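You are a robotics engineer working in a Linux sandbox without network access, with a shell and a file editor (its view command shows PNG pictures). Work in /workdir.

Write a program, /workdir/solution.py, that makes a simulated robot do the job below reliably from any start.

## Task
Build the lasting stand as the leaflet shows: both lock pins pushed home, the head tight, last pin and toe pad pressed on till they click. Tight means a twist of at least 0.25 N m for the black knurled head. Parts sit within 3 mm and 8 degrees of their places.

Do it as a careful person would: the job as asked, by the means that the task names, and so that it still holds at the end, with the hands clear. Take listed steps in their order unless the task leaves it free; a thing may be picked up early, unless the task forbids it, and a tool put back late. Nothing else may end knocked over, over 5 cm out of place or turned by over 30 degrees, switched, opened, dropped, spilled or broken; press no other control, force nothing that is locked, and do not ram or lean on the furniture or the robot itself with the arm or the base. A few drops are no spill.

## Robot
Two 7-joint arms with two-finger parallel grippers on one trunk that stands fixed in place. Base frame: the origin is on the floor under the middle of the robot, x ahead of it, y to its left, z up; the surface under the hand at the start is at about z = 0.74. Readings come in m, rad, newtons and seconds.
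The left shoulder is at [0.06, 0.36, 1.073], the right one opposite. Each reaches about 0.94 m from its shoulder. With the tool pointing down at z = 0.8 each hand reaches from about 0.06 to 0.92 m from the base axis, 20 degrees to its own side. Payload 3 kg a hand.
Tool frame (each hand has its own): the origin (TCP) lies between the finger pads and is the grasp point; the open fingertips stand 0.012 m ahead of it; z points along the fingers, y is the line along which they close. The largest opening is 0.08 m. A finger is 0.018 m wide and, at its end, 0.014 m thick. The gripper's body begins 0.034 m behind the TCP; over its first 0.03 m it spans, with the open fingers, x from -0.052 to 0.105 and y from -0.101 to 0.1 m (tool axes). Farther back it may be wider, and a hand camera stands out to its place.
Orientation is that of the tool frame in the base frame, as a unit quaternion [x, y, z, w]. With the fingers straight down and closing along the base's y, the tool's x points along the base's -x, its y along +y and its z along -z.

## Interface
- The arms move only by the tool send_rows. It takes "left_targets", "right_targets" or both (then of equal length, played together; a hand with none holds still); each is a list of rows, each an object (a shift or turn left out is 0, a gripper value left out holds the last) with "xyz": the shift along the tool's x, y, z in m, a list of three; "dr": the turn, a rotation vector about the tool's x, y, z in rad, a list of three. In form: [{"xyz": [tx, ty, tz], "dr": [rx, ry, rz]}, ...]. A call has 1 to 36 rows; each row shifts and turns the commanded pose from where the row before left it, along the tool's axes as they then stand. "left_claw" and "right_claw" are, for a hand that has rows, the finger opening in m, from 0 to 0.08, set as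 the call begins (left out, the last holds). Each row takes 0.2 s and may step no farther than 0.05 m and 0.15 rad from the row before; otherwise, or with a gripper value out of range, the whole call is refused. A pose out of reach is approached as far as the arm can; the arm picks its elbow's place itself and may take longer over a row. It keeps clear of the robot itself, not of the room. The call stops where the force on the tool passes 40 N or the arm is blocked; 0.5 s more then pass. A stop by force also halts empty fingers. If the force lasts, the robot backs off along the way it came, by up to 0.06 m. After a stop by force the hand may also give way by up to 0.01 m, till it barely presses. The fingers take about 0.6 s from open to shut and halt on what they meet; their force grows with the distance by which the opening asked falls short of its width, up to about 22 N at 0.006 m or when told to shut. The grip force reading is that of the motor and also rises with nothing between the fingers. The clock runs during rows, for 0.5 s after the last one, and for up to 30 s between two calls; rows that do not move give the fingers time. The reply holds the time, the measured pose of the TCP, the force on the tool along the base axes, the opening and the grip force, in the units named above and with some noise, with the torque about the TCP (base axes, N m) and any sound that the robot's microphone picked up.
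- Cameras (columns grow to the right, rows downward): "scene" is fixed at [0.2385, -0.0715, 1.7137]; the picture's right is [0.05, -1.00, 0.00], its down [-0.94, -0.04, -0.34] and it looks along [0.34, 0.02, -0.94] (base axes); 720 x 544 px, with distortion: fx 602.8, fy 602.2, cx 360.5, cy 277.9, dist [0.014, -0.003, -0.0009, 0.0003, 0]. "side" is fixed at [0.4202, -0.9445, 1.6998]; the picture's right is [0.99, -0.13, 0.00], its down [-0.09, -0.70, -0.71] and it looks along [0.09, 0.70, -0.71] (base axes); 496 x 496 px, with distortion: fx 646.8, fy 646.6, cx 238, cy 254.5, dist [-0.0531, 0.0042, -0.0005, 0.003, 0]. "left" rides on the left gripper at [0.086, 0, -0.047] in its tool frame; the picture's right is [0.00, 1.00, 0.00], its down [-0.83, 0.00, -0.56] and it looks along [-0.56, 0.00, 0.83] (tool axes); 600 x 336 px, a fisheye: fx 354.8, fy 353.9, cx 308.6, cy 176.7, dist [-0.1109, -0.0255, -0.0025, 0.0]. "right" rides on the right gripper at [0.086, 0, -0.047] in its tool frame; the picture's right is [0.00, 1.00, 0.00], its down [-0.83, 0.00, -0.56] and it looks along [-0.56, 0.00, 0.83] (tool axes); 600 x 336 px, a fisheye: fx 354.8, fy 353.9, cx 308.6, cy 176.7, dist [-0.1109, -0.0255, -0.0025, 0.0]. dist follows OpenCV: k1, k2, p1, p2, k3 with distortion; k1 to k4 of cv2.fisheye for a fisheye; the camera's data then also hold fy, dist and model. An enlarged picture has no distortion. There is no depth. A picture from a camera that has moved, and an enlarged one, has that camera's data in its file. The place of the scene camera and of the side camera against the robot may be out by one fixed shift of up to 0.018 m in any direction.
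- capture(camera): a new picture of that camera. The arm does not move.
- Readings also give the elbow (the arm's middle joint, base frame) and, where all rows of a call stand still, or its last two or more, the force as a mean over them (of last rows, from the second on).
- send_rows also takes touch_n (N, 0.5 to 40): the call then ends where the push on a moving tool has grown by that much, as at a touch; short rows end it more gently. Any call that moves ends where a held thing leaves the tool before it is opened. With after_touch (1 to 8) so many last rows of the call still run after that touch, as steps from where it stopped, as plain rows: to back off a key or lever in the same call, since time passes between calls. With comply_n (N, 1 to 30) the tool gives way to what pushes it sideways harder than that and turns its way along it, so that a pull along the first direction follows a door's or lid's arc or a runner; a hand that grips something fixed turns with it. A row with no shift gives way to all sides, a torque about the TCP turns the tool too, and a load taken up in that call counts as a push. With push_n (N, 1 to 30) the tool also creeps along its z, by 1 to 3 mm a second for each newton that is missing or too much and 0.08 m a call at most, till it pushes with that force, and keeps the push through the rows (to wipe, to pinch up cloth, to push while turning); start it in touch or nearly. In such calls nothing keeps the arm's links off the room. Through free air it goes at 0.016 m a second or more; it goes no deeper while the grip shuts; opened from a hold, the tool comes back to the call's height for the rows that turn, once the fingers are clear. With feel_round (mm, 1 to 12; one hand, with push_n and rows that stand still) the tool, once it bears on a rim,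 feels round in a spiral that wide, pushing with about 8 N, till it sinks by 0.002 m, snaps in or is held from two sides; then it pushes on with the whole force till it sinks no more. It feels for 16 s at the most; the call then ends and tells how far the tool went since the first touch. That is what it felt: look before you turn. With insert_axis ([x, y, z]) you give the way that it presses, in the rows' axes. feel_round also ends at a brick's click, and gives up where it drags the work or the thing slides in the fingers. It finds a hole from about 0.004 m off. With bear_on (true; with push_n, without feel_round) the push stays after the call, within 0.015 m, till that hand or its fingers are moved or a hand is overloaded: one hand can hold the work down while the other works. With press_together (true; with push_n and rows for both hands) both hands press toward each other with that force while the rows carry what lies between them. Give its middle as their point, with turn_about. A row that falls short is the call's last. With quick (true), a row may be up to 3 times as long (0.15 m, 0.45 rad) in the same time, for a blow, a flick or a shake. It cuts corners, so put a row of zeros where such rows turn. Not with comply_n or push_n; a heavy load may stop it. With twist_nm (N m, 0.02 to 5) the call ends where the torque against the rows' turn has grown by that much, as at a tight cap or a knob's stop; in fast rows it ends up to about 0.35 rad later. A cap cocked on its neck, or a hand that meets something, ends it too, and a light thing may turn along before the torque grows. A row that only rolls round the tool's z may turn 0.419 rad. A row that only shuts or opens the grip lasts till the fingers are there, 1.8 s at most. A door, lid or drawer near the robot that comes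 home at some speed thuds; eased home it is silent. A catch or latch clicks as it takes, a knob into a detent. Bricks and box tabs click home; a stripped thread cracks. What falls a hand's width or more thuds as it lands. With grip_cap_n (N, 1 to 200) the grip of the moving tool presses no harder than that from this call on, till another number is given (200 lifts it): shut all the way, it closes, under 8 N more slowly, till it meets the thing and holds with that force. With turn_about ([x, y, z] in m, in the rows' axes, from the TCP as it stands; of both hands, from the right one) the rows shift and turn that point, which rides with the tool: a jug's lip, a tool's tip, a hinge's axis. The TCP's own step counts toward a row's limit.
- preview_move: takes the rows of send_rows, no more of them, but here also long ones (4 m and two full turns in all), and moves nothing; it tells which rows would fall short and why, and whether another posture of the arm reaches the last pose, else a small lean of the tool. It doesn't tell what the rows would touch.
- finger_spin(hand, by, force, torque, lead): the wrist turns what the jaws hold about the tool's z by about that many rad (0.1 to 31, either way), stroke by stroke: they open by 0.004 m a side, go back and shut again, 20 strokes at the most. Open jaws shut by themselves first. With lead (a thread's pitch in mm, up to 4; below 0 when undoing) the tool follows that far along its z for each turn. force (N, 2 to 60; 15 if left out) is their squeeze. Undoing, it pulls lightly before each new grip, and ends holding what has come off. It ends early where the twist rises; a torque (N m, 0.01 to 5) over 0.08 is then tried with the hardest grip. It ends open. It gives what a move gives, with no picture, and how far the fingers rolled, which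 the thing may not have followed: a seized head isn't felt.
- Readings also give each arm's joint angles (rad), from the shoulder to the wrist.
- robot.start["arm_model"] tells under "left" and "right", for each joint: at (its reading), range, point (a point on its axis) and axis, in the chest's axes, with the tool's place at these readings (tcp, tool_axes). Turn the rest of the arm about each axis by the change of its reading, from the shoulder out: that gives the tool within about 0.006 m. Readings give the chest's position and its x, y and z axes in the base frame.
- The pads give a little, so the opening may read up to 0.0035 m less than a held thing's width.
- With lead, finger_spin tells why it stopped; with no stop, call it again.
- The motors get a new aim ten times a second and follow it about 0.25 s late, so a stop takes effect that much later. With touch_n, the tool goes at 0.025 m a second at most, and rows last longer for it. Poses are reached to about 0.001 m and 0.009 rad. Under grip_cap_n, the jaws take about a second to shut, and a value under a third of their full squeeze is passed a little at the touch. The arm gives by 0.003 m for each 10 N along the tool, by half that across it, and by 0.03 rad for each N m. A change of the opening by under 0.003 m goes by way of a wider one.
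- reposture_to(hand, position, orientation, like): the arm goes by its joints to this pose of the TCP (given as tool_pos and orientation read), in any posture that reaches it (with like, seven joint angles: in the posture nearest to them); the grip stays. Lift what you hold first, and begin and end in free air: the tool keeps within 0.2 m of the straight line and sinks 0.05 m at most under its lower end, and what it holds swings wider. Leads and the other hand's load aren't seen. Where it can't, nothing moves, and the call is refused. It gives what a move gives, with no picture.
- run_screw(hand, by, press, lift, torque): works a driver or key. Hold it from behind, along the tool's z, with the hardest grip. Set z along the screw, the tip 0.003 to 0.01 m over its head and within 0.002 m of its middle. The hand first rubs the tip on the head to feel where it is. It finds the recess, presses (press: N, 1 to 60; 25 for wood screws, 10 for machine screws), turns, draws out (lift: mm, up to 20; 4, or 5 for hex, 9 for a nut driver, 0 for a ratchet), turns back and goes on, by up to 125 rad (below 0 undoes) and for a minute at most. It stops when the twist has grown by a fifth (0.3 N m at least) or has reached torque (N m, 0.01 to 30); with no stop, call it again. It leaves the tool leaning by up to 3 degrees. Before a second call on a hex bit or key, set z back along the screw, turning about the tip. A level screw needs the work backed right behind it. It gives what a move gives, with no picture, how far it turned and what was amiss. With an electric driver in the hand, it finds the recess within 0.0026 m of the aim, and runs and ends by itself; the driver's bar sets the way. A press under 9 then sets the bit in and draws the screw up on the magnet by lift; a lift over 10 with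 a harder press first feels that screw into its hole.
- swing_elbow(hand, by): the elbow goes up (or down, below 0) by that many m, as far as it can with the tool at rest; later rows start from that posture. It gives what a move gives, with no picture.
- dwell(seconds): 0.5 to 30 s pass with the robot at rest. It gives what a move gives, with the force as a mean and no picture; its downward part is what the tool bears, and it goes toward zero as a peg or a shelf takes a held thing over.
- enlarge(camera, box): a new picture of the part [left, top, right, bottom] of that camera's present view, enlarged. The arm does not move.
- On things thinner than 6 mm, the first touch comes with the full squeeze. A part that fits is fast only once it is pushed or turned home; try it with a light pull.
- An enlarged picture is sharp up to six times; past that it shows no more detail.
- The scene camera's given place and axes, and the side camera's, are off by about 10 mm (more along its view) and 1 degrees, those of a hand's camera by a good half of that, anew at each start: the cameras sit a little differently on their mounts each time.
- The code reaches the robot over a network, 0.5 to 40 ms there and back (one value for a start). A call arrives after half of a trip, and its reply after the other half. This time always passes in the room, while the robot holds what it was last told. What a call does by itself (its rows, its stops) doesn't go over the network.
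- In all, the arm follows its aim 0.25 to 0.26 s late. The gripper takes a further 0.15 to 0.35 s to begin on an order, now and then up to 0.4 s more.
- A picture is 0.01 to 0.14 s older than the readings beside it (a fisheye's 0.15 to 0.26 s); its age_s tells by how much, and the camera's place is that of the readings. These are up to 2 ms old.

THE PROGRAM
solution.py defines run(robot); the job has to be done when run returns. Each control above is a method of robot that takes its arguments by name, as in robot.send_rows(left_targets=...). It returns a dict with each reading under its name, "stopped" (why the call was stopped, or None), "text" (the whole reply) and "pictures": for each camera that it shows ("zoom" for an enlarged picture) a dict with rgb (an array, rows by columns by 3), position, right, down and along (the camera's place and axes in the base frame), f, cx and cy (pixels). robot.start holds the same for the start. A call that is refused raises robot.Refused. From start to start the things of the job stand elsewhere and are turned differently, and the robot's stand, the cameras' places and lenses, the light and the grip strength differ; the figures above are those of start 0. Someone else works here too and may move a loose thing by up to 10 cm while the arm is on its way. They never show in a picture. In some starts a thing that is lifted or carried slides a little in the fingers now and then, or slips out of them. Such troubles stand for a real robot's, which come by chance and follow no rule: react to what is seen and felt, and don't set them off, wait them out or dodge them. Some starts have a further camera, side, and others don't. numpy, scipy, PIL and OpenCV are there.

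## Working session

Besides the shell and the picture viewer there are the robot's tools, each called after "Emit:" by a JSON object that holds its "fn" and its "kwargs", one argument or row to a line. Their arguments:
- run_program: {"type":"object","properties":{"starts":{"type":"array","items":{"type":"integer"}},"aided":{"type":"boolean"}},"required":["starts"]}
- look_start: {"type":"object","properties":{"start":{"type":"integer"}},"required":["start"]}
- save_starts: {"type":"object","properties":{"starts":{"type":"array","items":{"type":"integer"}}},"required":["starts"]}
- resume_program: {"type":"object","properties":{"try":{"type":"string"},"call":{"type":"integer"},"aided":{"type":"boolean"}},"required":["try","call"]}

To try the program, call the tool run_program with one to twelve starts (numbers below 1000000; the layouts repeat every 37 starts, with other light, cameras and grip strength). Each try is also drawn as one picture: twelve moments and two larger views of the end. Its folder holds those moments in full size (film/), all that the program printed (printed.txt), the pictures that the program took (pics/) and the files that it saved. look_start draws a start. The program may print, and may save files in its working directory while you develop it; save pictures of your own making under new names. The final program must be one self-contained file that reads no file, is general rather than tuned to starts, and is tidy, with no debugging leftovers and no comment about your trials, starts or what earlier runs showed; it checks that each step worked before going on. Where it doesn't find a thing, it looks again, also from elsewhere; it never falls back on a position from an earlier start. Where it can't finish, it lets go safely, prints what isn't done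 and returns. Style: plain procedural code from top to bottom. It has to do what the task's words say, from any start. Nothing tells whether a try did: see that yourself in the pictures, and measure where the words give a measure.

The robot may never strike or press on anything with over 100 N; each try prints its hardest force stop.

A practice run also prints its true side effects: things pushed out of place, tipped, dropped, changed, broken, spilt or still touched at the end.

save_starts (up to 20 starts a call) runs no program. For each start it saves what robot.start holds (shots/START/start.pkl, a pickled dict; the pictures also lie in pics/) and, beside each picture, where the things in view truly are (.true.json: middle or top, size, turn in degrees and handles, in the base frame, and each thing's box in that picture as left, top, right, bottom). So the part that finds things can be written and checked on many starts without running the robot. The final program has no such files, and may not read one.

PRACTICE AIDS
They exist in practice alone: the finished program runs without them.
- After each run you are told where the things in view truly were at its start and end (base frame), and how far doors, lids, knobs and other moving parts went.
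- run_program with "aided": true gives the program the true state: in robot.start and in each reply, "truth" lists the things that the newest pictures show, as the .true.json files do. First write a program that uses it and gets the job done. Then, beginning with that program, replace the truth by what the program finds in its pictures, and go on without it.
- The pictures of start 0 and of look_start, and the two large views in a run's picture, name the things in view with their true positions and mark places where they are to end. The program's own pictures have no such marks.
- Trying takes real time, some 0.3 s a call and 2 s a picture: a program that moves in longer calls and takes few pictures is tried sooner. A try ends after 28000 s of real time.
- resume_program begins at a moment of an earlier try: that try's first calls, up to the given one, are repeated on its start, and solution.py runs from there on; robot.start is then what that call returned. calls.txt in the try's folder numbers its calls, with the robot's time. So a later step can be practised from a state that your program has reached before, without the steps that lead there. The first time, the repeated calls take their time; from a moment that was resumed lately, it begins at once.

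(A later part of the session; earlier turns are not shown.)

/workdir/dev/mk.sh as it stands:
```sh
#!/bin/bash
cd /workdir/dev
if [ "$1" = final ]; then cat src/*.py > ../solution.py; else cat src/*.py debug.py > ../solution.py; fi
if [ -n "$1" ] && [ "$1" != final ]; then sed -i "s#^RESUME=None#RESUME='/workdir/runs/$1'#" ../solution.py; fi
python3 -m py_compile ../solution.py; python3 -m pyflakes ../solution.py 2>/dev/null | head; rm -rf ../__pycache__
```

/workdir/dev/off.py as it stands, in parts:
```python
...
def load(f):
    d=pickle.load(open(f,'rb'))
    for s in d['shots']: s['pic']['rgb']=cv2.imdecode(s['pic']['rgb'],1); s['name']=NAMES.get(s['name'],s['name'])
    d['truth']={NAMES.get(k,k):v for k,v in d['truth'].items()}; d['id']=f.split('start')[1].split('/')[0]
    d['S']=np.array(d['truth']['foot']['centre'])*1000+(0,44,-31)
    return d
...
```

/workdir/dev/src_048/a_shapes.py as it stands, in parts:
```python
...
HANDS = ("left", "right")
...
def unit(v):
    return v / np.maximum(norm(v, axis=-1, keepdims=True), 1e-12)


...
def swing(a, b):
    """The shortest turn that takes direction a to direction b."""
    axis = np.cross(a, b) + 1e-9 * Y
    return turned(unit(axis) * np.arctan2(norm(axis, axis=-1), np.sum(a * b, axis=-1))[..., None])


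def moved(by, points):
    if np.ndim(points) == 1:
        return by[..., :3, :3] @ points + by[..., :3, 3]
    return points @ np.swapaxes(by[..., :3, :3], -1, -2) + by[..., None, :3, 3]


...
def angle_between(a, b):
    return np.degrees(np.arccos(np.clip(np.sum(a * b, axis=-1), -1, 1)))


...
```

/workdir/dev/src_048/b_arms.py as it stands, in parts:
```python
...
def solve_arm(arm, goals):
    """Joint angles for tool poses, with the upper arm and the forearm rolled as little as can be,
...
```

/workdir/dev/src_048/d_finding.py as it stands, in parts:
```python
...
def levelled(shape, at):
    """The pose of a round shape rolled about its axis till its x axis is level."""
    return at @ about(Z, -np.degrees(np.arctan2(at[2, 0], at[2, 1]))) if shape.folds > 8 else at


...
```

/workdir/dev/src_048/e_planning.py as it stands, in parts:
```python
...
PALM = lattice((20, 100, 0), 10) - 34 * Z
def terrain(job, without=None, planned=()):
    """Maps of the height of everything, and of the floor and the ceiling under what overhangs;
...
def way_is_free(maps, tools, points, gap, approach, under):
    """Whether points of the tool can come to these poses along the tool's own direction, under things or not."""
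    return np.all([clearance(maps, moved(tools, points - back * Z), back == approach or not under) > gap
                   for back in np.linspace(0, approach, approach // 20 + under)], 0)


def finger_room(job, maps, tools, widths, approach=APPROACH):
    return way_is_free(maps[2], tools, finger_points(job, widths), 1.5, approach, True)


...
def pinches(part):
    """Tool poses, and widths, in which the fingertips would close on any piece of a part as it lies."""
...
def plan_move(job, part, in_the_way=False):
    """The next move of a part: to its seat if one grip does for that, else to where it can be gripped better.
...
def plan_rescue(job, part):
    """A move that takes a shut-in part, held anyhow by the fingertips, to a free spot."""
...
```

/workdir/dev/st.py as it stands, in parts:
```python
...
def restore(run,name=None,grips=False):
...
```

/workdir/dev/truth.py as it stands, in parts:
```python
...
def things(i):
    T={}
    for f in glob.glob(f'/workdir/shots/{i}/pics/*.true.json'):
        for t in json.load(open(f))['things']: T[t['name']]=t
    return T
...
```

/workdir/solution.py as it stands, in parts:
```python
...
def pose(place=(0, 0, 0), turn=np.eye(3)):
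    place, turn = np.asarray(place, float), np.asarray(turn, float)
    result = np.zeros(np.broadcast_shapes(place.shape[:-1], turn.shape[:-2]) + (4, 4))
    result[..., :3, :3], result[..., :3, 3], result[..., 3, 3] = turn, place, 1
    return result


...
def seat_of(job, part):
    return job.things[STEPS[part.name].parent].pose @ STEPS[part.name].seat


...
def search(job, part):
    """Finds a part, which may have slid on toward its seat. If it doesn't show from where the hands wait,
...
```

```bash
cd /workdir && ls runs/051_start182/st_*; ls runs/050_start182/pics | grep png | tail -n 135 | head -70 | tr '\n' ' '; echo; sed -n 440,466p runs/050_start182/calls.txt | awk '{printf "%s:%s:%s ", $1,$2,$4}'; echo; cat dev/debug.py | tail -n 60; cd dev; python3 lg.py 051_start182 700 1100 | cut -c1-400
```

```text
runs/051_start182/st_0049.pkl
runs/051_start182/st_0094.pkl
runs/051_start182/st_0161.pkl
runs/051_start182/st_0215.pkl
runs/051_start182/st_0256.pkl
runs/051_start182/st_0317.pkl
runs/051_start182/st_0349.pkl
runs/051_start182/st_0379.pkl
runs/051_start182/st_0427.pkl
runs/051_start182/st_0512.pkl
runs/051_start182/st_0547.pkl
runs/051_start182/st_0596.pkl
runs/051_start182/st_0643.pkl
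runs/051_start182/st_0855.pkl
runs/051_start182/st_0904.pkl
runs/051_start182/st_0957.pkl
runs/051_start182/st_1000.pkl
runs/051_start182/st_1028.pkl
404_zoom.png 405_zoom.png 406_zoom.png 407_zoom.png 408_zoom.png 409_zoom.png 410_zoom.png 411_zoom.png 412_zoom.png 413_zoom.png 417_zoom.png 418_zoom.png 423_zoom.png 424_zoom.png 434_zoom.png 435_zoom.png 436_zoom.png 437_zoom.png 438_zoom.png 439_zoom.png 440_zoom.png 441_zoom.png 442_zoom.png 443_zoom.png 444_zoom.png 445_zoom.png 448_zoom.png 449_zoom.png 454_zoom.png 455_zoom.png 459_zoom.png 460_zoom.png 462_zoom.png 463_zoom.png 465_zoom.png 466_zoom.png 471_zoom.png 472_zoom.png 476_zoom.png 477_zoom.png 481_zoom.png 482_zoom.png 488_zoom.png 489_zoom.png 490_zoom.png 491_zoom.png 492_zoom.png 493_zoom.png 494_zoom.png 495_zoom.png 496_zoom.png 497_zoom.png 498_zoom.png 499_zoom.png 500_zoom.png 501_zoom.png 502_zoom.png 503_zoom.png 504_zoom.png 505_zoom.png 509_zoom.png 510_zoom.png 522_zoom.png 523_zoom.png 536_zoom.png 537_zoom.png 538_zoom.png 539_zoom.png 540_zoom.png 541_zoom.png 
440:745.1:send_rows 441:746.3:send_rows 442:748.5:send_rows 443:748.5:enlarge 444:748.6:enlarge 445:748.7:enlarge 446:748.8:enlarge 447:748.9:enlarge 448:748.9:enlarge 449:749.1:enlarge 450:749.2:enlarge 451:749.3:enlarge 452:749.6:enlarge 453:749.7:enlarge 454:749.8:enlarge 455:750.5:enlarge 456:750.6:enlarge 457:750.6:enlarge 458:750.7:enlarge 459:750.8:enlarge 460:750.9:enlarge 461:756.4:send_rows 462:758.4:send_rows 463:758.4:enlarge 464:758.5:enlarge 465:761.5:send_rows 466:763.6:send_rows 
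    h=k.get('hand') or ('left' if 'left_targets' in k else 'right'); heard=[l for l in r['text'].split('\n') if 'heard' in l]
    if 'feel_round' in k: heard+=[l[:150] for l in r['text'].split('\n') if 'feel' in l or 'felt' in l]
    if r['stopped'] or heard or control!='send_rows' or 'feel_round' in k: _log('    ',control[:6],h[0],k.get('touch_n',''),str(r['stopped'])[:(28 if 'touch_n' in k else 150)],*heard,'F',np.array(r[h+'_wrist_force']),'op %.1f'%opening(job,h),r.get('fingers rolled',''))
_wrap('command',_cmd)
_wrap('prepare',lambda r,*a:_J.__setitem__(0,r))
_wrap('look',lambda r,*a:_LV.__setitem__(0,r))
_wrap('calibrate',lambda r,job:_log('calibrate',r,job.things['foot'].pose[:3,3],job.things['board'].pose[:3,3]))
_wrap('find_fixture',lambda r,job,c,t,*a:_log('fixture',t.name,r,t.pose[:2,3]))
_wrap('inspect_place',lambda r,job,v,t,p:(r[0]<.6) and (_log('   inspect',t.name,r[0],(p-job.things['board'].pose[:3,3]).round()),_N.__setitem__(0,_N[0]+1),_draw(job,v,[t],'insp%d'%_N[0]+t.name)))
def _loc(r,job,t,*a):
    _log('locate',t.name,_rel(job,t),share_shown(job,_LV[0],t) if r else '')
    if job.overviews and job.reading['time_s']>90 or not r:
        for v in job.overviews: v.png=cv2.imencode('.png',v.rgb)[1]
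        pickle.dump((_state(job),[{k:x for k,x in vars(v).items() if k in('camera','carrier','pose','png','f','centre','point','grain')} for v in job.overviews]),open('ov_%04d_%s.pkl'%(job.reading['time_s'],t.name.replace(' ','')),'wb')); _draw(job,_LV[0],[t],'found'+t.name)
_wrap('locate',_loc)
def _plan(m,job,t,*a):
    if m: t=m.part
    tl=lambda T:angle_between(T[:3,2],-Z)*np.sign(T[2,0]+1e-6)
    if m: _log('PLAN',t.name,m.hand,'seat' if m.seating else 'DOWN',(inv(t.pose)@m.pick)[:3,3],'w%.0f %.0f>%.0f'%(m.width,tl(m.pick),tl(m.place)),m.claws-m.width)
    elif not still_to_come(job,t)[1]: _log('NO PLAN',t.name)
_wrap('plan_rescue',_plan)
_wrap('plan_move',_plan,lambda job,t,*a:os.path.exists('st_%04d.pkl'%job.reading['time_s']) or pickle.dump(_state(job),open('st_%04d.pkl'%job.reading['time_s'],'wb')))
_wrap('plan_clearing',lambda r,job,t:_log('  CLEARING',t.name,r and r.part.name))
def _trav(r,job,h,goal,*a,**k):
    d=(joints_now(job,h)-solve_arm(job.arms[h],goal[None])[0])[0]
    if not r or abs(d).max()>.6 and goal[2,3]<1040: _log('   travel',r,h,(tool_pose(job,h)-goal)[:3,3],'joints',joints_now(job,h)[0],'dev',d)
_wrap('travel',_trav)
_wrap('pick_up',lambda r,job,t,m:(_log('  pick',r,share_shown(job,_LV[0],t),'op',opening(job,m.hand),'gf',job.reading[m.hand+'_grip_force']),r or _draw(job,_LV[0],[t],'pick'+t.name)))
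_G=[None]
def _meas(r,job,h,t,p=None):
    if opening(job,h)<=3: return _log('  LOST',t.name)
    e=twist_of(t.grip@inv(_G[0])); _log('  held' if r else '  HELD?','sh',share_shown(job,_LV[0],t),share_shown(job,_LV[0],p) if p else '','slid',e[:3],np.degrees(e[3:]),'off',np.array(off_goal(t,release_pose(job,t))) if p else '','F',np.array(job.reading[h+'_wrist_force'])); _draw(job,_LV[0],[t,p],t.name)
_wrap('measure_held',_meas,lambda job,h,t,p=None:_G.__setitem__(0,t.grip))
def _truth(job,tag):
    if 'truth' in job.robot.start:
        T=job.robot.capture(camera='scene').get('truth'); pickle.dump(T,open('truth_%04d_%s.pkl'%(job.reading['time_s'],tag.replace(' ','')),'wb'))
_wrap('fit_part',lambda r,job,t:_truth(job,t.name))
_wrap('slide_home',lambda r,job,t,m:r or _log('  SLIDE FAILED',t.name))
_wrap('press_in',lambda r,job,t,m:_log('  PRESS',r))
_wrap('put_aside',lambda r,job,h,t:_log('  PUT ASIDE',t.name))
_wrap('is_home',lambda r,job,t:is_engaged(job,t) and (_log('HOME' if r else 'NOT HOME',t.name,np.array(off_goal(t,seat_of(job,t))),share_shown(job,_LV[0],t),t.fast,'real %.0f'%(time.time()-_t0)),_draw(job,_LV[0],[t,job.things[STEPS[t.name].parent]],'home'+t.name)))
_run=run
RESUME=None
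def run(robot):
    try: _go(robot)
    except Exception as e:
        import traceback; t='CRASH %r '%e+' < '.join('%s:%d'%(f.name,f.lineno) for f in traceback.extract_tb(e.__traceback__)[::-1] if f.name!='g'); _log(t); print(t)
def _go(robot):
    if not RESUME:
        pickle.dump(dict(robot.start),open('start.pkl','wb')); return _run(robot)
    now=dict(robot.start); robot.start.update(pickle.load(open(os.path.dirname(RESUME)+'/start.pkl','rb'))); job=prepare(robot); job.reading.update(now); s=pickle.load(open(RESUME,'rb'))
    for n,v in s['things'].items(): t=job.things[n]; t.pose,t.seated,t.fast=v
    for k,p in s['mounts'].items(): job.mounts[k].pose=p
    for done,name in enumerate(STEPS):
        if job.things[name].seated: continue
        if name in BULKY: make_room(job,list(STEPS)[done+1:])
        if os.path.exists('/workdir/dev/STOP_'+name.replace(' ','')): return
        pins=[pin for pin in LOCK_PINS if job.things[pin].seated]
        if not all(fit_part(job,job.things[p]) for p in (name,*pins)): return print('Not done',name)
    print('built')
== 051_start182 finger l None op 57.0 17.98|finger l None op 56.7 15.71|finger l TIGHT op 55.8 4.59|HOME head [0.8 1 0.3] 85|R [1 0.9 2.4] 81|
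855 last pin right [-0 2.5 38.4] w10 -25>-26:81 85[25.4 2.5 1.1]|80 83[12.4 0.3 0.2]|r 5.00 |77 81[6.2 0.1 0.4]|r 19 None snap|74 83[0.1 0.1 0.5]|HOME last pin [0 0.2 0.9] 89|R [1 1 2.6] 81|
904 post right [0 -0.4 65.8] w14 -20>-21:89 88[52.9 0.5 0.8]|88 87[39.7 1.1 0.3]|88 87[38.8 0.6 0.1]|r 5.00 |85 90[0.2 0.6 0.8]|HOME post [0.2 0.6 0.4] 89|R [1.1 1.5 3.3] 82|
957 white pin right [-7.8 0 16.5] w22 30>31:84 93[35.9 1.2 0.9]|84 91[25.3 0.3 0.3]|r 2.00 |75 91[5.1 1 0.9]|NOT W [5 1.1 4.8] 79|NOT W [4.9 1.1 4.6] 79|
1000 white pin left [-7.8 -0 16.5] w22 35>31:l 2 |PRESS True|W [1 1.3 4.1] 79|R [1.1 0.6 2.4] 81|
1028 pad right [0 -6.5 17] w30 10>10:86 87[24.3 2.7 1.6]|86 87[11.1 1.1 1.5]|86 87[10.7 1.1 0.4]|r 5.00 snap|86 81[-0.2 0.4 0.3]|HOME pad [-0.1 0 1.1] 84|R [1.1 0.9 2.8] 81|W [1 0.9 3.6] 80|R [1.1 0.9 2.8] 81|W [1 0.9 3.6] 80|
```

```bash
cd /workdir && dev/mk.sh 051_start182/st_0855.pkl && python3 - <<'EOF'
s=open('/workdir/solution.py').read()
s=s.replace("    for k,p in s['mounts'].items(): job.mounts[k].pose=p\n","    for k,p in s['mounts'].items(): job.mounts[k].pose=p\n    t=job.things['last pin']; t.pose=seat_of(job,t)@pose(30*Z); search(job,t)\n")
open('/workdir/solution.py','w').write(s)
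EOF
touch dev/STOP_post
```

```text
(no output)
```

Emit:
{"fn": "resume_program", "kwargs": {
  "try": "050_start182",
  "call": 513
}}

```text
start 182: the program ran to its end; ended at 857 s after 27 calls; force stops 0; side effects: none; picture: runs/052_start182/film.png
truly, at the start (base frame, m): steel column middle [0.647, 0.274, 0.823], turned 144.0 degrees; red lock pin middle [0.675, -0.12, 0.765], turned -90.0 degrees; yellow tack holder middle [0.84, 0.396, 0.765], turned 80.0 degrees; brass height ring middle [0.756, 0.238, 0.76], turned -100.0 degrees; blue toe arm middle [0.619, 0.092, 0.775], turned 58.0 degrees; square toe post middle [0.84, -0.13, 0.801], turned -90.0 degrees; white lock pin middle [0.67, -0.19, 0.765], turned -90.0 degrees; black knurled head middle [0.933, -0.265, 0.758], turned -88.0 degrees; steel last pin middle [0.84, -0.23, 0.792], turned -90.0 degrees; rubber toe pad middle [0.679, -0.255, 0.763], turned 116.0 degrees; black heel top piece middle [0.857, -0.357, 0.759], turned 0.0 degrees; stand kit board middle [0.755, 0.07, 0.759], turned -90.0 degrees; green cast foot middle [0.775, 0.071, 0.785], turned -90.0 degrees; orange heel lift middle [0.853, -0.438, 0.758], turned 0.0 degrees; left-foot cork filler middle [0.964, -0.356, 0.757], turned 0.0 degrees
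truly, at the end (base frame, m): steel column middle [0.775, 0.115, 0.846], turned 89.0 degrees; red lock pin middle [0.756, 0.116, 0.799], turned -91.0 degrees; yellow tack holder middle [0.776, 0.151, 0.868], turned -91.0 degrees; brass height ring middle [0.775, 0.114, 0.872], turned 131.0 degrees; blue toe arm middle [0.773, 0.041, 0.898], turned -92.0 degrees; square toe post middle [0.84, -0.13, 0.801], turned -90.0 degrees; white lock pin middle [0.67, -0.19, 0.765], turned -90.0 degrees; black knurled head middle [0.775, 0.114, 0.916], turned -120.0 degrees; steel last pin middle [0.919, 0.165, 0.754], turned -139.0 degrees; rubber toe pad middle [0.679, -0.255, 0.763], turned 116.0 degrees
Not done last pin
```

```bash
cd /workdir && cat runs/052_start182/log.txt | cut -c1-220; python3 - <<'EOF'
from PIL import Image
import glob
fs=[f'/workdir/runs/050_start182/pics/{n}_zoom.png' for n in (509,510,522,523)]
al=sorted(glob.glob('/workdir/runs/050_start182/pics/*_zoom.png'))
print([f.split('/')[-1][:3] for f in al[-75:]])
EOF
```

```text
  843    inspect last pin 0.00 [ -0.  -3. 227.]
  843 locate last pin [145  50   1] z[0.  1.  0.2] 0.69
  843 locate last pin [145  50   1] z[0.  1.  0.2] 0.70
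  843 NO PLAN last pin
  843 NO PLAN last pin
  843 NO PLAN last pin
  843   CLEARING last pin None
  843 NO PLAN last pin
['509', '510', '522', '523', '536', '537', '538', '539', '540', '541', '542', '543', '544', '545', '546', '547', '548', '549', '550', '554', '555', '564', '565', '566', '567', '568', '569', '570', '571', '572', '573', '574', '575', '576', '577', '578', '579', '580', '581', '582', '583', '584', '585', '586', '587', '588', '589', '590', '591', '592', '593', '594', '595', '596', '597', '598', '599', '600', '602', '603', '607', '608', '609', '610', '611', '612', '617', '618', '619', '620', '621', '622', '623', '624', '625']
```

```bash
cd /workdir && python3 - <<'EOF'
from PIL import Image, ImageDraw
import json
ns=[522,523,536,537,538,545,546,547,554,555,564,565,566,617,618,619,623,624]
W=270
im=Image.new('RGB',(W*6,W*3))
for i,n in enumerate(ns):
    p=Image.open(f'runs/050_start182/pics/{n}_zoom.png').convert('RGB'); p.thumbnail((W,W)); 
    j=json.load(open(f'runs/050_start182/pics/{n}_zoom.json'))
    ImageDraw.Draw(p).text((3,3),f"{n} {[round(x,2) for x in j['position']]}",fill=(255,255,0)); im.paste(p,(W*(i%6),W*(i//6)))
im.save('dev/m182.png')
EOF
```

```text
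(no output)
```

View /workdir/dev/m182.png

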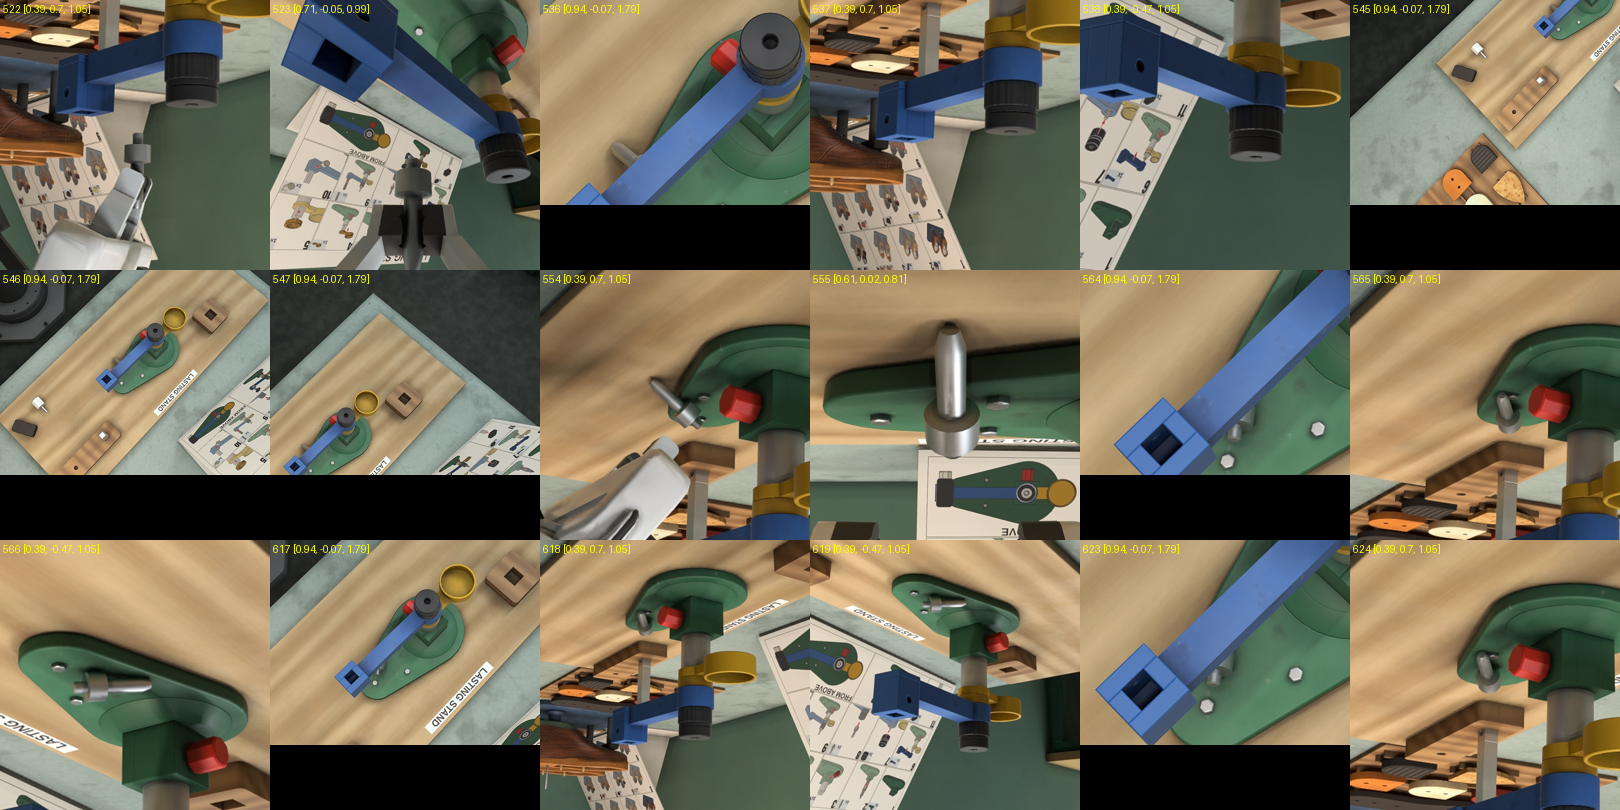

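```bash
cd /workdir/dev && rm -f STOP_post && ls -t *.py | head -20; for f in $(ls -t *.py | grep -v -E "^(debug|ed|lg|lg2).py" | head -4); do echo "== $f"; head -c 1800 $f; done
```

```text
solution_final_048.py
e8.py
e7.py
t14.py
e6.py
x_cycle.py
e5.py
e4.py
e3.py
t13.py
debug.py
e2.py
e1.py
lg2.py
t8.py
t12.py
t11.py
t10.py
t1.py
lg.py
== solution_final_048.py
"""Builds the lasting stand as its leaflet shows.

Every thing is described by convex solids. Their edges, fitted to the pictures, tell where it is, and
the same solids keep the hands clear of it. One hand works while the other watches from the side.
Lengths are in millimetres, and poses are 4 x 4 matrices in the base frame.
"""
from contextlib import suppress
from types import SimpleNamespace as Record

import cv2
import numpy as np
from numpy.linalg import inv, norm
from scipy.spatial import ConvexHull, cKDTree
from scipy.spatial.transform import Rotation, Slerp

X, Y, Z = np.eye(3)
HANDS = ("left", "right")
TABLE = 740.0
BOARD = TABLE + 14
WORK_PLACE = np.array([650, 50, BOARD])
RACK_HOLES = {"post": (65, -245, 0), "last pin": (65, -345, 11)}


# ---------------------------------------------------------------- poses

def unit(v):
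    return v / np.maximum(norm(v, axis=-1, keepdims=True), 1e-12)


def pose(place=(0, 0, 0), turn=np.eye(3)):
    place, turn = np.asarray(place, float), np.asarray(turn, float)
    result = np.zeros(np.broadcast_shapes(place.shape[:-1], turn.shape[:-2]) + (4, 4))
    result[..., :3, :3], result[..., :3, 3], result[..., 3, 3] = turn, place, 1
    return result


def turned(rotation_vector):
    return pose(turn=Rotation.from_rotvec(rotation_vector).as_matrix())


def about(axis, degrees):
    return turned(np.multiply.outer(np.radians(degrees), axis))


def all_round(count):
    return about(Z, np.arange(count) * 360 / count)


def swing(a, b):
    """The shortest turn that takes direction a to direction b."""
    axis = np.cross(a, b) + 1e-9 * Y
    return turned(unit(axis) * np.arctan2(norm(axis, axis=-1), np.sum(a * b, axis=-1))[..., None])


def moved(by, points):
    if np.ndim(points) == 1:
        return by[..., :3, :3] @ points + by== e8.py
from ed import *
fun('is_home','''def is_home(job, part):
    """Looks closely whether a part sits in its seat, and is fast if it has to be."""
    if not is_engaged(job, part):
        return False
    parent = job.things[STEPS[part.name].parent]
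    views = look(job, CAMERAS, part.pose[:3, 3], 50 + part.shape.radius / 2)
    if part.name in LOCK_PINS:
        crept_out = part.pose @ pose(np.outer(np.arange(0, 17, 4), Z))
        shown = refit(job, views, parent) > 0.4 and best_fit(job, views, part, crept_out) > 0.55
    else:
        shown = refit(job, views, part) > 0.35
    if not shown:
        return False
    compare(job, views, part, parent)
    if part.shape.folds == 2:
        part.pose = nearest_fold(part.shape, part.pose, seat_of(job, part))
    short, beside, turn = off_goal(part, seat_of(job, part))
    fast = part.fast or part.name not in ("head", *CLICKING)
    return fast and short < STEPS[part.name].slack and beside < 6 and turn < 8
''')
== e7.py
from ed import *
rep("(slant < 0.45))","(slant < 0.7))")
rep("""    common = (tilt[fit] / 35) ** 2 + 4 * slant[fit] + near + ~finger_room(job, maps, tools, widths + 24)
""","""    leaning = (tilt / 35) ** 2 + 4 * slant + 10 * (slant > 0.45)
    common = leaning[fit] + near + ~finger_room(job, maps, tools, widths + 24)
""")
rep('''def table_tiles(job):''','''def inspect_around(job, thing, place):
    """Finds a part that has come to rest anyhow near a place, on or against something; gives the close views too."""
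    shape, grain, place = thing.shape, 1.5 + thing.shape.radius / 50, np.r_[place[:2], BOARD + 70]
    views = look(job, CAMERAS, place, shape.radius + 110)
    sketches = [sketch(unexplained(job, resampled(view, grain), thing), thing) for view in views]
    poses = pose(place, Rotation.random(600).as_matrix()) @ pose(-shape.middle)
    poses, _ = scan(sketches, shape, poses, lattice((100, 100, 70), 3 * grain))
    for degrees, count in ((12, 40), (7, 20), (4, 10)):
        poses = jostled(shape, distinct(shape, poses, count), degrees, 20)
        poses, _ = scan(sketches, shape, poses, lattice((12, 12, 12), grain))
    views = look(job, CAMERAS, moved(poses[0], shape.middle), shape.radius + 45)
    inspect(job, views, thing, distinct(shape, poses, 5), (8, 8, 8))
    share = tell_ends_apart(job, views, thing)
    return share * (share > 0.55), thing.pose, views


def table_tiles(job):''')
rep('''    or may have gone, then all over the table."""
    if thing.pose is not None:
        last, place = thing.pose, middle_of(thing)
''','''    or may have gone, then all over the table, and then in any pose round where it was."""
    last = thing.pose
    if last is not None:
        place = middle_of(thing)
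''')
rep('''        views = look(job, CAMERAS, place, thing.shap== t14.py
from st import *
job=restore('042_start162','st_0369.pkl'); s,V=pickle.load(open('/workdir/runs/046_start162/heap.pkl','rb')); job.reading.update(s['reading'])
print([(v.camera,v.grain,v.rgb.shape) for v in V])
def heap(job,thing,place,seed):
    shape=thing.shape; grain=1.5+shape.radius/50
    sketches=[sketch(unexplained(job,resampled(v,grain),thing),thing) for v in V]
    poses=pose(place,Rotation.random(int(40*shape.radius),seed).as_matrix())@pose(-shape.middle)
    poses,_=scan(sketches,shape,poses,lattice((100,100,70),3*grain))
    for degrees,count in ((10,100),(6,40),(3,20)):
        poses,sc=scan(sketches,shape,jostled(shape,distinct(shape,poses,count),degrees,20),lattice((12,12,12),grain))
    inspect(job,V,thing,distinct(shape,poses,5),(8,8,8))
    return tell_ends_apart(job,V,thing)
for n in sys.argv[1:]:
  t=job.things[n]; P=t.pose
  for seed in range(4 if n=='arm' else 2):
    t0=time.time(); place=V[0].point if n=='arm' else np.r_[moved(P,t.shape.middle)[:2]+(-30,50 if n in('head','post') else -40),BOARD+70]
    sh=heap(job,t,place,seed); print(n,seed,'%.2f'%sh,middle_of(t),middle_of(t)-moved(P,t.shape.middle),t.pose[2,:3],'%.0fs'%(time.time()-t0),flush=True)
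    if n=='arm' and sh>.6: pickle.dump(t.pose,open('/tmp/armpose.pkl','wb'))
  t.pose=P
```

```bash
cd /workdir/dev && cat src/c_seeing.py
```

```text
# ---------------------------------------------------------------- pictures

HAND_CAMERA = pose((85.8, 0, -47.4), np.transpose([[0, 1, 0], [-0.8268, 0, -0.5625], [-0.5625, 0, 0.8268]]))
CAMERAS = ("scene", *HANDS)


def camera_pose(picture):
    axes = np.c_[picture["right"], picture["down"], picture["along"]]
    return pose(1000 * np.array(picture["position"]), Rotation.from_matrix(axes).as_matrix())


def eye_of(view):
    return view.carrier @ view.mount.pose @ view.pose


def to_pixels(view, points):
    """Pixels of points that are given in the camera's frame."""
    return points[..., :2] / np.maximum(points[..., 2:], 1) * view.f + view.centre


def picture_box(lens, eye, point, radius):
    """The box in a camera's whole picture round a ball, or None if it is out of sight."""
    points = moved(inv(eye), point + radius * unit(lattice((1, 1, 1), 1)))
    angle = np.minimum(np.arctan2(norm(points[:, :2], axis=1), points[:, 2]), 1.2)
    if lens.get("model") == "fisheye":
        spread = angle * (1 + lens["dist"][0] * angle ** 2 + lens["dist"][1] * angle ** 4)
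    else:
        spread = np.tan(angle)
    pixels = unit(points[:, :2]) * spread[:, None] * lens["f"] + (lens["cx"], lens["cy"])
    pixels = np.clip(pixels, 0, lens["rgb"].shape[1::-1]).astype(int)
    return [*pixels.min(0).tolist(), *pixels.max(0).tolist()] if np.ptp(pixels, axis=0).min() >= 20 else None


def find_edges(rgb):
    """Edge points of a picture to a fraction of a pixel, and their normals."""
    image = cv2.GaussianBlur(np.log(rgb.astype(np.float32) + 25), (0, 0), 1)
    across, down = cv2.Scharr(image, -1, 1, 0, scale=1 / 32), cv2.Scharr(image, -1, 0, 1, scale=1 / 32)
    products = [cv2.transform(p, np.full((1, 3), 1 / 3)) for p in (across * across, across * down, down * down)]
    strength = np.sqrt(products[0] + products[2])
    aa, ad, dd = (cv2.GaussianBlur(p, (0, 0), 1) for p in products)
    angle = np.arctan2(2 * ad, aa - dd) / 2
    normal = np.dstack([np.cos(angle), np.sin(angle)])
    pixels = np.dstack(np.indices(strength.shape, np.float32)[::-1])
    far_a, near_a, near_b, far_b = (cv2.remap(strength, pixels + k * normal, None, cv2.INTER_LINEAR, borderValue=1)
                                    for k in (-3, -1, 1, 3))
    peak = (strength > near_a) & (strength >= near_b) & (strength - np.minimum(far_a, far_b) > 0.012)
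    offset = (near_a - near_b)[peak] / (near_a + near_b - 2 * strength - 1e-9)[peak] / 2
    return pixels[peak] + np.clip(offset, -1, 1)[:, None] * normal[peak], normal[peak]


def edge_keys(pixels, normals, weight):
    """Coordinates in which edge points are near when both their places and their directions are."""
    return np.c_[pixels, weight * (normals[:, 0] ** 2 - normals[:, 1] ** 2), weight * 2 * normals.prod(1)]


def with_edges(view, edges, normals):
    return Record(**{**vars(view), "edges": edges, "normals": normals, "tree": cKDTree(edge_keys(edges, normals, 6))})


def resampled(view, grain):
    """The view with pixels that are at least grain wide at the point looked at, and its edges."""
    scale = min(1.0, view.grain / grain)
    view = Record(**vars(view))
    view.rgb = cv2.resize(view.rgb, None, fx=scale, fy=scale, interpolation=cv2.INTER_AREA)
    view.f, view.centre, view.grain = view.f * scale, (view.centre + 0.5) * scale - 0.5, view.grain / scale
    return with_edges(view, *find_edges(view.rgb))


def gripper_pieces(job, hand):
    tool, out = tool_pose(job, hand), pose(Y * opening(job, hand) / 2)
    return [Record(shape=job.body, pose=tool), Record(shape=job.finger, pose=tool @ out),
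            Record(shape=job.finger, pose=tool @ about(Z, 180) @ out)]


def look(job, cameras, point, radius):
    """Enlarged views of a ball from those of the cameras that have it in sight."""
    views = []
    balls = np.vstack([arm_balls(job.arms[hand], joints_now(job, hand))[0] for hand in HANDS])
    for camera in cameras:
        carrier = tool_pose(job, camera) if camera in HANDS else pose()
        eye = carrier @ job.mounts[camera].pose
        box = picture_box(job.robot.start["pictures"][camera], eye, point, radius)
        behind_arm = camera not in HANDS and norm(np.cross(balls - point, unit(eye[:3, 3] - point)), axis=1).min() < 60
        if box is None or behind_arm:
            continue
        picture = job.robot.enlarge(camera=camera, box=box)["pictures"]["zoom"]
        view = Record(camera=camera, carrier=carrier, mount=job.mounts[camera], pose=pose(), rgb=picture["rgb"],
                      f=picture["f"], centre=np.array([picture["cx"], picture["cy"]]) - 0.5,
                      point=point, grain=max(moved(inv(eye), point)[2], 50) / picture["f"],
                      grippers=[piece for hand in HANDS for piece in gripper_pieces(job, hand)[hand == camera:]])
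        views.append(resampled(view, 0.25))
    return [view for view in views if len(view.edges)]


# ---------------------------------------------------------------- fitting shapes to edges

def hidden(points, eye, shape):
    """Which points a shape hides from the eye; all in the shape's frame."""
    result = np.zeros(len(points), bool)
    for planes in shape.planes:
        start, end = points @ planes[:, :3].T + planes[:, 3] + 0.1, planes[:, :3] @ eye + planes[:, 3] + 0.1
        crossing = start / (start - end + 1e-12)
        entering, leaving = np.where(start > end, crossing, 0), np.where(start > end, 1, crossing)
        result |= entering.max(1, initial=0) < leaving.min(1, initial=1)
    return result


def outline(shape, eye):
    """The numbers of the edge points that are drawn as edges for an eye, if nothing hides them."""
    first, second = (np.einsum("ij,ij->i", eye - shape.points, normals) > 0 for normals in shape.faces)
    return np.flatnonzero((first != second) | (first & shape.sharp))


def in_sight(view, points, blockers):
    eye = eye_of(view)
    pixels = to_pixels(view, moved(inv(eye), points))
    seen = np.all((pixels > 3) & (pixels < np.array(view.rgb.shape[1::-1]) - 4), 1)
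    rays = unit(points - eye[:3, 3])
    for blocker in view.grippers + blockers:
        toward = moved(blocker.pose, blocker.shape.middle) - eye[:3, 3]
        near = seen & (toward @ toward - (rays @ toward) ** 2 < blocker.shape.radius ** 2)
        if near.any():
            back = inv(blocker.pose)
            seen[near] = ~hidden(moved(back, points[near]), moved(back, eye[:3, 3]), blocker.shape)
    return seen


def known_things(job):
    return [thing for thing in job.things.values() if thing.pose is not None]


def visible_edges(job, view, thing):
    numbers = outline(thing.shape, (inv(thing.pose) @ eye_of(view))[:3, 3])
    return numbers[in_sight(view, moved(thing.pose, thing.shape.points[numbers]), known_things(job))]


def match_edges(view, thing, numbers):
    """For edge points of a thing: their places, the direction across each, how far along that direction
    the picture's nearest like edge lies, how unlike it is in all, and the length that each stands for."""
    eye = eye_of(view)
    relative = inv(eye) @ thing.pose
    points = moved(relative, thing.shape.points[numbers])
    pixels = to_pixels(view, points)
    across = np.cross(unit(points), thing.shape.along[numbers] @ relative[:3, :3].T)
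    normals = unit(across[:, :2])
    distance, nearest = view.tree.query(edge_keys(pixels, normals, 6))
    size = points[:, 2] / view.f * norm(unit(across)[:, :2], axis=1)
    miss = np.sum((view.edges[nearest] - pixels) * normals, 1) * size
    return (moved(eye, points), unit(across) @ eye[:3, :3].T, miss,
            np.maximum(np.abs(miss), (distance - 2) * size), thing.shape.length[numbers] * norm(across, axis=1))


def unknown(owner, shift, degrees, pivot=np.eye(4), prior=None):
    """A pose to be fitted, with how far it may lie from its prior, along and about the pivot's axes."""
    return Record(owner=owner, pivot=pivot, prior=owner.pose if prior is None else prior,
                  spread=np.r_[np.broadcast_to(shift, 3), np.radians(np.broadcast_to(degrees, 3))])


def wobble(view):
    return unknown(view, *((0.15, 0.06) if view.camera in HANDS else (0.3, 0.02)), prior=pose())


def adjust(job, views, things, unknowns, widths=(2.5, 1.5, 1, 0.7, 0.5, 0.4)):
    """Fits the unknown poses (of things, views and camera mounts) so that the things' edges fall on the
    pictures' edges. Edges count as long as they are within about the width of each round."""
    for round_number, width in enumerate(np.repeat(widths, 2)):
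        if round_number % 6 == 0:
            pairs = [(view, thing, visible_edges(job, view, thing)) for view in views for thing in things]
        firmness = np.concatenate([u.spread for u in unknowns]) ** -2
        matrix = np.diag(firmness)
        pull = -firmness * np.concatenate([twist_of(inv(u.prior @ u.pivot) @ u.owner.pose @ u.pivot) for u in unknowns])
        for view, thing, numbers in pairs:
            points, across, miss, unlike, length = match_edges(view, thing, numbers)
            weight = length / (1 + (unlike / max(width, view.grain)) ** 2) ** 2 / (0.3 + view.grain ** 2)
            slopes = np.zeros((len(points), len(pull)))
            chain = (thing, thing.pose, 1), (view, eye_of(view), -1), (view.mount, view.carrier @ view.mount.pose, -1)
            for k, u in enumerate(unknowns):
                for owner, frame, sign in chain:
                    if owner is u.owner:
                        frame = frame @ u.pivot
                        way = sign * across @ frame[:3, :3]
                        slopes[:, 6 * k:6 * k + 6] = np.c_[way, np.cross(moved(inv(frame), points), way)]
            matrix += slopes.T * weight @ slopes
            pull += slopes.T * weight @ miss
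        for u, step in zip(unknowns, np.linalg.solve(matrix, pull).reshape(-1, 6)):
            u.owner.pose = u.owner.pose @ u.pivot @ pose(step[:3]) @ turned(step[3:]) @ inv(u.pivot)


def edge_support(job, views, thing):
    """For each view, the length of the thing's edges that it shows and the length that it should show."""
    rows = []
    for view in views:
        *_, unlike, length = match_edges(view, thing, visible_edges(job, view, thing))
        rows.append((length @ np.exp(-(unlike / max(0.9, 1.5 * view.grain)) ** 2), length.sum()))
    return np.reshape(rows, (-1, 2)).T
```

```bash
cd /workdir/dev && cat st.py; echo ----; cat t13.py | head -40; nproc; cat > t15.py <<'EOF'
from st import *
job=restore('051_start182','st_0855.pkl')
t=job.things['last pin']
d=unit(np.array([np.cos(np.radians(80)),np.sin(np.radians(80)),-0.17]))
t.pose=levelled(t.shape,pose((755,22,775))@swing(Z,d)@pose(-t.shape.middle))
print(job.things['foot'].pose[:3,3], moved(t.pose,t.shape.skin)[:,2].min())
print('move',plan_move(job,t)); print('rescue',plan_rescue(job,t))
maps,(tools,widths)=terrain(job,t),pinches(t)
tilt, slant = angle_between(tools[:, :3, 2], -Z), np.abs(tools[:, 2, 1])
fit=np.arange(len(tools)); print(len(fit))
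for spare in (0,7):
    fit=fit[finger_room(job,maps,tools[fit],widths[fit]+spare,150)]; print('fingers',len(fit))
for points, margin in ((PALM, 4), (job.body.skin[job.body.skin[:, 2] < -42], 4)):
    fit = fit[way_is_free(maps[margin], tools[fit], points, 4, 150, True)]; print('body',len(fit))
for k in fit[:40]:
    print(tools[k,:3,3],tools[k,:3,2],tilt[k],widths[k],[solve_arm(job.arms[h],tools[k:k+1]) for h in HANDS[1:]])
EOF
python3 t15.py
```

```text
from t1 import *
def restore(run,name=None,grips=False):
    d='/workdir/runs/'+run; start=pickle.load(open(d+'/start.pkl','rb')); job=mkjob(dict(start=start)); job.overviews=[]
    for t in job.things.values(): t.seated=t.fast=False
    if name:
        s=pickle.load(open(d+'/'+name,'rb')); ov=None
        if isinstance(s,tuple): s,ov=s
        for n,v in s['things'].items(): t=job.things[n]; t.pose,t.seated,t.fast=v
        for k,p in s['mounts'].items(): job.mounts[k].pose=p
        job.reading.update(s['reading']); job.ov=ov
    for n in grips or (): job.things[n].grips=list_grips(job,job.things[n])
    return job
----
from st import *
import glob,os
G={}
def desc(m):
    tl=lambda T:angle_between(T[:3,2],-Z)*np.sign(T[2,0]+1e-6)
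    return '%s%.0f>%.0f'%(m.hand[0],tl(m.pick),tl(m.place))
def sim(job):
    o=[]; te=0
    for n in STEPS:
        t=job.things[n]
        if n not in G: G[n]=list_grips(job,t)
        t.grips=G[n]
    for k,name in enumerate(STEPS):
        t0=time.time()
        if name in BULKY:
            for n in list(STEPS)[k+1:]:
                t=job.things[n]
                for _ in range(4):
                    m=plan_move(job,t); r=''
                    if not m and job.things['column'].seated and will_be_shut_in(job,t): m=plan_clearing(job,t) or plan_rescue(job,t); r='RESCUE'
                    if not m:
                        if r: o.append('NORESCUE '+n)
                        break
                    u=m.part; o.append('EARLY%s %s %s'%(r,u.name,desc(m))); u.pose=levelled(u.shape,m.place@inv(m.pick)@u.pose)
        te+=time.time()-t0
        t=job.things[name]; c=0
        for c in range(5):
            t.pose=levelled(t.shape,t.pose); m=plan_move(job,t)
            if m is None: o.append('NONE '+name); break
            t.pose=m.place@inv(m.pick)@t.pose
            if m.seating: break
        o.append(name[:2]+'+'*c); t.pose=seat_of(job,t); t.seated=True
    return ' '.join(o)+' early %.0fs'%te
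if __name__=='__main__':
  for d in sorted(glob.glob('/workdir/runs/034_*'))[int(sys.argv[1])::2]:
    f=sorted(glob.glob(d+'/st_*'))[0]
    print(os.path.basename(d),sim(restore(os.path.basename(d),os.path.basename(f))),flush=True)
2
[774.66 114.1  754.  ] 766.1845292880303Traceback (most recent call last):
  File "/workdir/dev/t15.py", line 7, in <module>
    print('move',plan_move(job,t)); print('rescue',plan_rescue(job,t))
                 ~~~~~~~~~^^^^^^^
  File "/tmp/sol.py", line 1251, in plan_move
    seat = rate_seating(job, maps, part, release_pose(future, part))
  File "/tmp/sol.py", line 1192, in rate_seating
    seat, step = rate_grips(job, maps, part, at), STEPS[part.name]
                 ~~~~~~~~~~^^^^^^^^^^^^^^^^^^^^^
  File "/tmp/sol.py", line 1160, in rate_grips
    tools = (at @ all_round(part.shape.folds))[:, None] @ part.grips.tools
                                                          ^^^^^^^^^^
AttributeError: 'types.SimpleNamespace' object has no attribute 'grips'. Did you mean: 'grip'?
```

```bash
cd /workdir/dev && cat t1.py | head -20; sed -i "s/'st_0855.pkl')/'st_0855.pkl',['last pin'])/" t15.py && python3 t15.py
```

```text
from off import *
K=kit_shapes(); B,Fi=gripper_shapes()
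def mkjob(d):
    st=d['start']
    job=Record(clicks=0,failures={h:[] for h in HANDS},robot=Record(start=st,enlarge=None),reading=dict(st),overviews={},arms={h:read_arm(st,h) for h in HANDS},body=B,finger=Fi,things={n:Record(name=n,shape=s,pose=None,grip=None,seated=False,fast=False) for n,s in K.items()},mounts={h:Record(pose=HAND_CAMERA) for h in HANDS})
    job.mounts['scene']=Record(pose=camera_pose(st['pictures']['scene'])); return job
def cal(job,d):
    foot=job.things['foot']; foot.pose=pose(d['S']+(1,-1,0)); board=job.things['board']
    V=views_of(job,d,'cal')+views_of(job,d,'foot')
    for v in V:
        c=resampled(v,2); best=None
        for o in (lattice((30,30,0),15) if v.camera=='scene' else lattice((8,8,0),8)):
            c.pose=pose(o); adjust(job,[c],[foot],[unknown(c,10,.1)],(8,5,3,2)); s=edge_support(job,[c],foot)[0][0]
            if best is None or s>best[0]: best=(s,c.pose)
        v.pose=best[1]; adjust(job,[v],[foot],[unknown(v,10,.6)])
    U=[unknown(foot,(30,30,.3),(.01,.01,10))]+[unknown(job.mounts[h],6,.5) for h in HANDS]+[unknown(job.mounts['scene'],15,1)]
    adjust(job,V,[foot],U+[wobble(v) for v in V],(1,1,.7,.5))
    board.pose=foot.pose; U+=[unknown(board,(3,3,.3),(.01,.01,1))]
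    V+=views_of(job,d,'tile','scene')
    adjust(job,V,[foot,board],U+[wobble(v) for v in V],(1.5,1,.7,.5))
[774.66 114.1  754.  ] 766.1845292880303
move None
rescue None
5386
fingers 497
fingers 321
body 19
body 3
[740.74  11.31 782.98] [ 0.87 -0.   -0.5 ] 59.999999999999986 31.87504 [(array([[ 1.3 ,  1.45, -0.96,  1.61,  0.22, -0.22, -2.04]]), array([5.37]))]
[738.81   9.36 782.98] [ 0.87 -0.   -0.5 ] 59.999999999999986 24.828964 [(array([[ 1.3 ,  1.44, -0.96,  1.63,  0.23, -0.23, -2.05]]), array([5.35]))]
[739.42   8.6  782.98] [ 0.87 -0.   -0.5 ] 59.999999999999986 26.438122 [(array([[ 1.3 ,  1.44, -0.96,  1.63,  0.23, -0.23, -2.05]]), array([5.34]))]
```

```bash
cd /workdir && cat > solution.py <<'EOF'
def run(robot):
    print("\n".join(l for l in robot.start["text"].splitlines() if not l.startswith(("left","chest"))))
    print(robot.start.get("arm_model",{}).get("right",{}).get("range"))
EOF
```

```text
(no output)
```

Emit:
{"fn": "resume_program", "kwargs": {
  "try": "050_start182",
  "call": 468
}}

```text
start 182: the program ran to its end; ended at 769 s after 0 calls; force stops 0; side effects: jack spike is still touched; picture: runs/053_start182/film.png
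truly, at the start (base frame, m): steel column middle [0.647, 0.274, 0.823], turned 144.0 degrees; red lock pin middle [0.675, -0.12, 0.765], turned -90.0 degrees; yellow tack holder middle [0.84, 0.396, 0.765], turned 80.0 degrees; brass height ring middle [0.756, 0.238, 0.76], turned -100.0 degrees; blue toe arm middle [0.619, 0.092, 0.775], turned 58.0 degrees; square toe post middle [0.84, -0.13, 0.801], turned -90.0 degrees; white lock pin middle [0.67, -0.19, 0.765], turned -90.0 degrees; black knurled head middle [0.933, -0.265, 0.758], turned -88.0 degrees; steel last pin middle [0.84, -0.23, 0.792], turned -90.0 degrees; rubber toe pad middle [0.679, -0.255, 0.763], turned 116.0 degrees; black heel top piece middle [0.857, -0.357, 0.759], turned 0.0 degrees; stand kit board middle [0.755, 0.07, 0.759], turned -90.0 degrees; green cast foot middle [0.775, 0.071, 0.785], turned -90.0 degrees; orange heel lift middle [0.853, -0.438, 0.758], turned 0.0 degrees; left-foot cork filler middle [0.964, -0.356, 0.757], turned 0.0 degrees
truly, at the end (base frame, m): steel column middle [0.775, 0.115, 0.846], turned 89.0 degrees; red lock pin middle [0.756, 0.116, 0.799], turned -91.0 degrees; yellow tack holder middle [0.776, 0.151, 0.868], turned -91.0 degrees; brass height ring middle [0.775, 0.114, 0.872], turned 131.0 degrees; blue toe arm middle [0.773, 0.041, 0.898], turned -92.0 degrees; square toe post middle [0.84, -0.13, 0.801], turned -90.0 degrees; white lock pin middle [0.67, -0.19, 0.765], turned -90.0 degrees; black knurled head middle [0.775, 0.114, 0.916], turned -120.0 degrees; steel last pin middle [0.796, 0.011, 0.966], turned -109.0 degrees; rubber toe pad middle [0.679, -0.255, 0.763], turned 116.0 degrees; green cast foot middle [0.775, 0.072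, 0.785], turned -90.0 degrees; stand kit board middle [0.755, 0.07, 0.759], turned -90.0 degrees; stand leaflet middle [1.089, 0.187, 0.873], turned -95.0 degrees; black heel top piece middle [0.857, -0.357, 0.759], turned 0.0 degrees
time_s: 769.4
right_tool_pos: [0.7935, 0.0093, 0.9786]
right_orientation: [-0.345, 0.914, 0.08, 0.197]
right_wrist_force: [1.6, -0.5, -0.1]
right_ft_torque: [0.0, 0.06, 0.05]
right_opening: 0.0093
right_grip_force: 20.4
right_joint angles: [2.861, -1.456, -1.581, 1.196, -1.532, 1.182, 0.206]
right_elbow: [0.3865, -0.3686, 1.1104]
right hand out of reach, approached as far as the arm can: row 15 (row 15: joint 1 at its end (1 is at the shoulder); short by 0.018 m and 0.017 rad)
right joints allow a turn about the tool's z of: [1.745, -3.84]
[[-2.86234, 2.86234], [-1.72788, 1.72788], [-2.86234, 2.86234], [0.10472, 3.03687], [-2.86234, 2.86234], [-0.57596, 3.12414], [-3.64774, 2.07694]]
```

Emit:
{"fn": "resume_program", "kwargs": {
  "try": "050_start182",
  "call": 473
}}

```text
start 182: the program ran to its end; ended at 774 s after 0 calls; force stops 0; side effects: jack spike is still touched; picture: runs/054_start182/film.png
truly, at the start (base frame, m): steel column middle [0.647, 0.274, 0.823], turned 144.0 degrees; red lock pin middle [0.675, -0.12, 0.765], turned -90.0 degrees; yellow tack holder middle [0.84, 0.396, 0.765], turned 80.0 degrees; brass height ring middle [0.756, 0.238, 0.76], turned -100.0 degrees; blue toe arm middle [0.619, 0.092, 0.775], turned 58.0 degrees; square toe post middle [0.84, -0.13, 0.801], turned -90.0 degrees; white lock pin middle [0.67, -0.19, 0.765], turned -90.0 degrees; black knurled head middle [0.933, -0.265, 0.758], turned -88.0 degrees; steel last pin middle [0.84, -0.23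, 0.792], turned -90.0 degrees; rubber toe pad middle [0.679, -0.255, 0.763], turned 116.0 degrees; black heel top piece middle [0.857, -0.357, 0.759], turned 0.0 degrees; stand kit board middle [0.755, 0.07, 0.759], turned -90.0 degrees; green cast foot middle [0.775, 0.071, 0.785], turned -90.0 degrees; orange heel lift middle [0.853, -0.438, 0.758], turned 0.0 degrees; left-foot cork filler middle [0.964, -0.356, 0.757], turned 0.0 degrees
truly, at the end (base frame, m): steel column middle [0.775, 0.115, 0.846], turned 89.0 degrees; red lock pin middle [0.756, 0.116, 0.799], turned -91.0 degrees; yellow tack holder middle [0.776, 0.151, 0.868], turned -91.0 degrees; brass height ring middle [0.775, 0.114, 0.872], turned 131.0 degrees; blue toe arm middle [0.773, 0.041, 0.898], turned -92.0 degrees; square toe post middle [0.84, -0.13, 0.801], turned -90.0 degrees; white lock pin middle [0.67, -0.19, 0.765], turned -90.0 degrees; black knurled head middle [0.775, 0.114, 0.916], turned -120.0 degrees; steel last pin middle [0.787, 0.021, 0.967], turned -110.0 degrees; rubber toe pad middle [0.679, -0.255, 0.763], turned 116.0 degrees; green cast foot middle [0.775, 0.072, 0.785], turned -90.0 degrees; stand kit board middle [0.755, 0.07, 0.759], turned -90.0 degrees; stand leaflet middle [1.089, 0.187, 0.873], turned -95.0 degrees; black heel top piece middle [0.857, -0.357, 0.759], turned 0.0 degrees
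time_s: 773.6
right_tool_pos: [0.7845, 0.019, 0.9792]
right_orientation: [-0.341, 0.915, 0.082, 0.201]
right_wrist_force: [1.4, -0.5, -0.1]
right_ft_torque: [0.0, 0.04, 0.03]
right_opening: 0.0093
right_grip_force: 20.4
right_joint angles: [2.855, -1.449, -1.587, 1.23, -1.541, 1.168, 0.248]
right_elbow: [0.3855, -0.3706, 1.1114]
right hand out of reach, approached as far as the arm can: row 1 (row 1: joint 1 at its end (1 is at the shoulder); short by 0.004 m and 0.0 rad)
right joints allow a turn about the tool's z of: [1.745, -3.84]
[[-2.86234, 2.86234], [-1.72788, 1.72788], [-2.86234, 2.86234], [0.10472, 3.03687], [-2.86234, 2.86234], [-0.57596, 3.12414], [-3.64774, 2.07694]]
```

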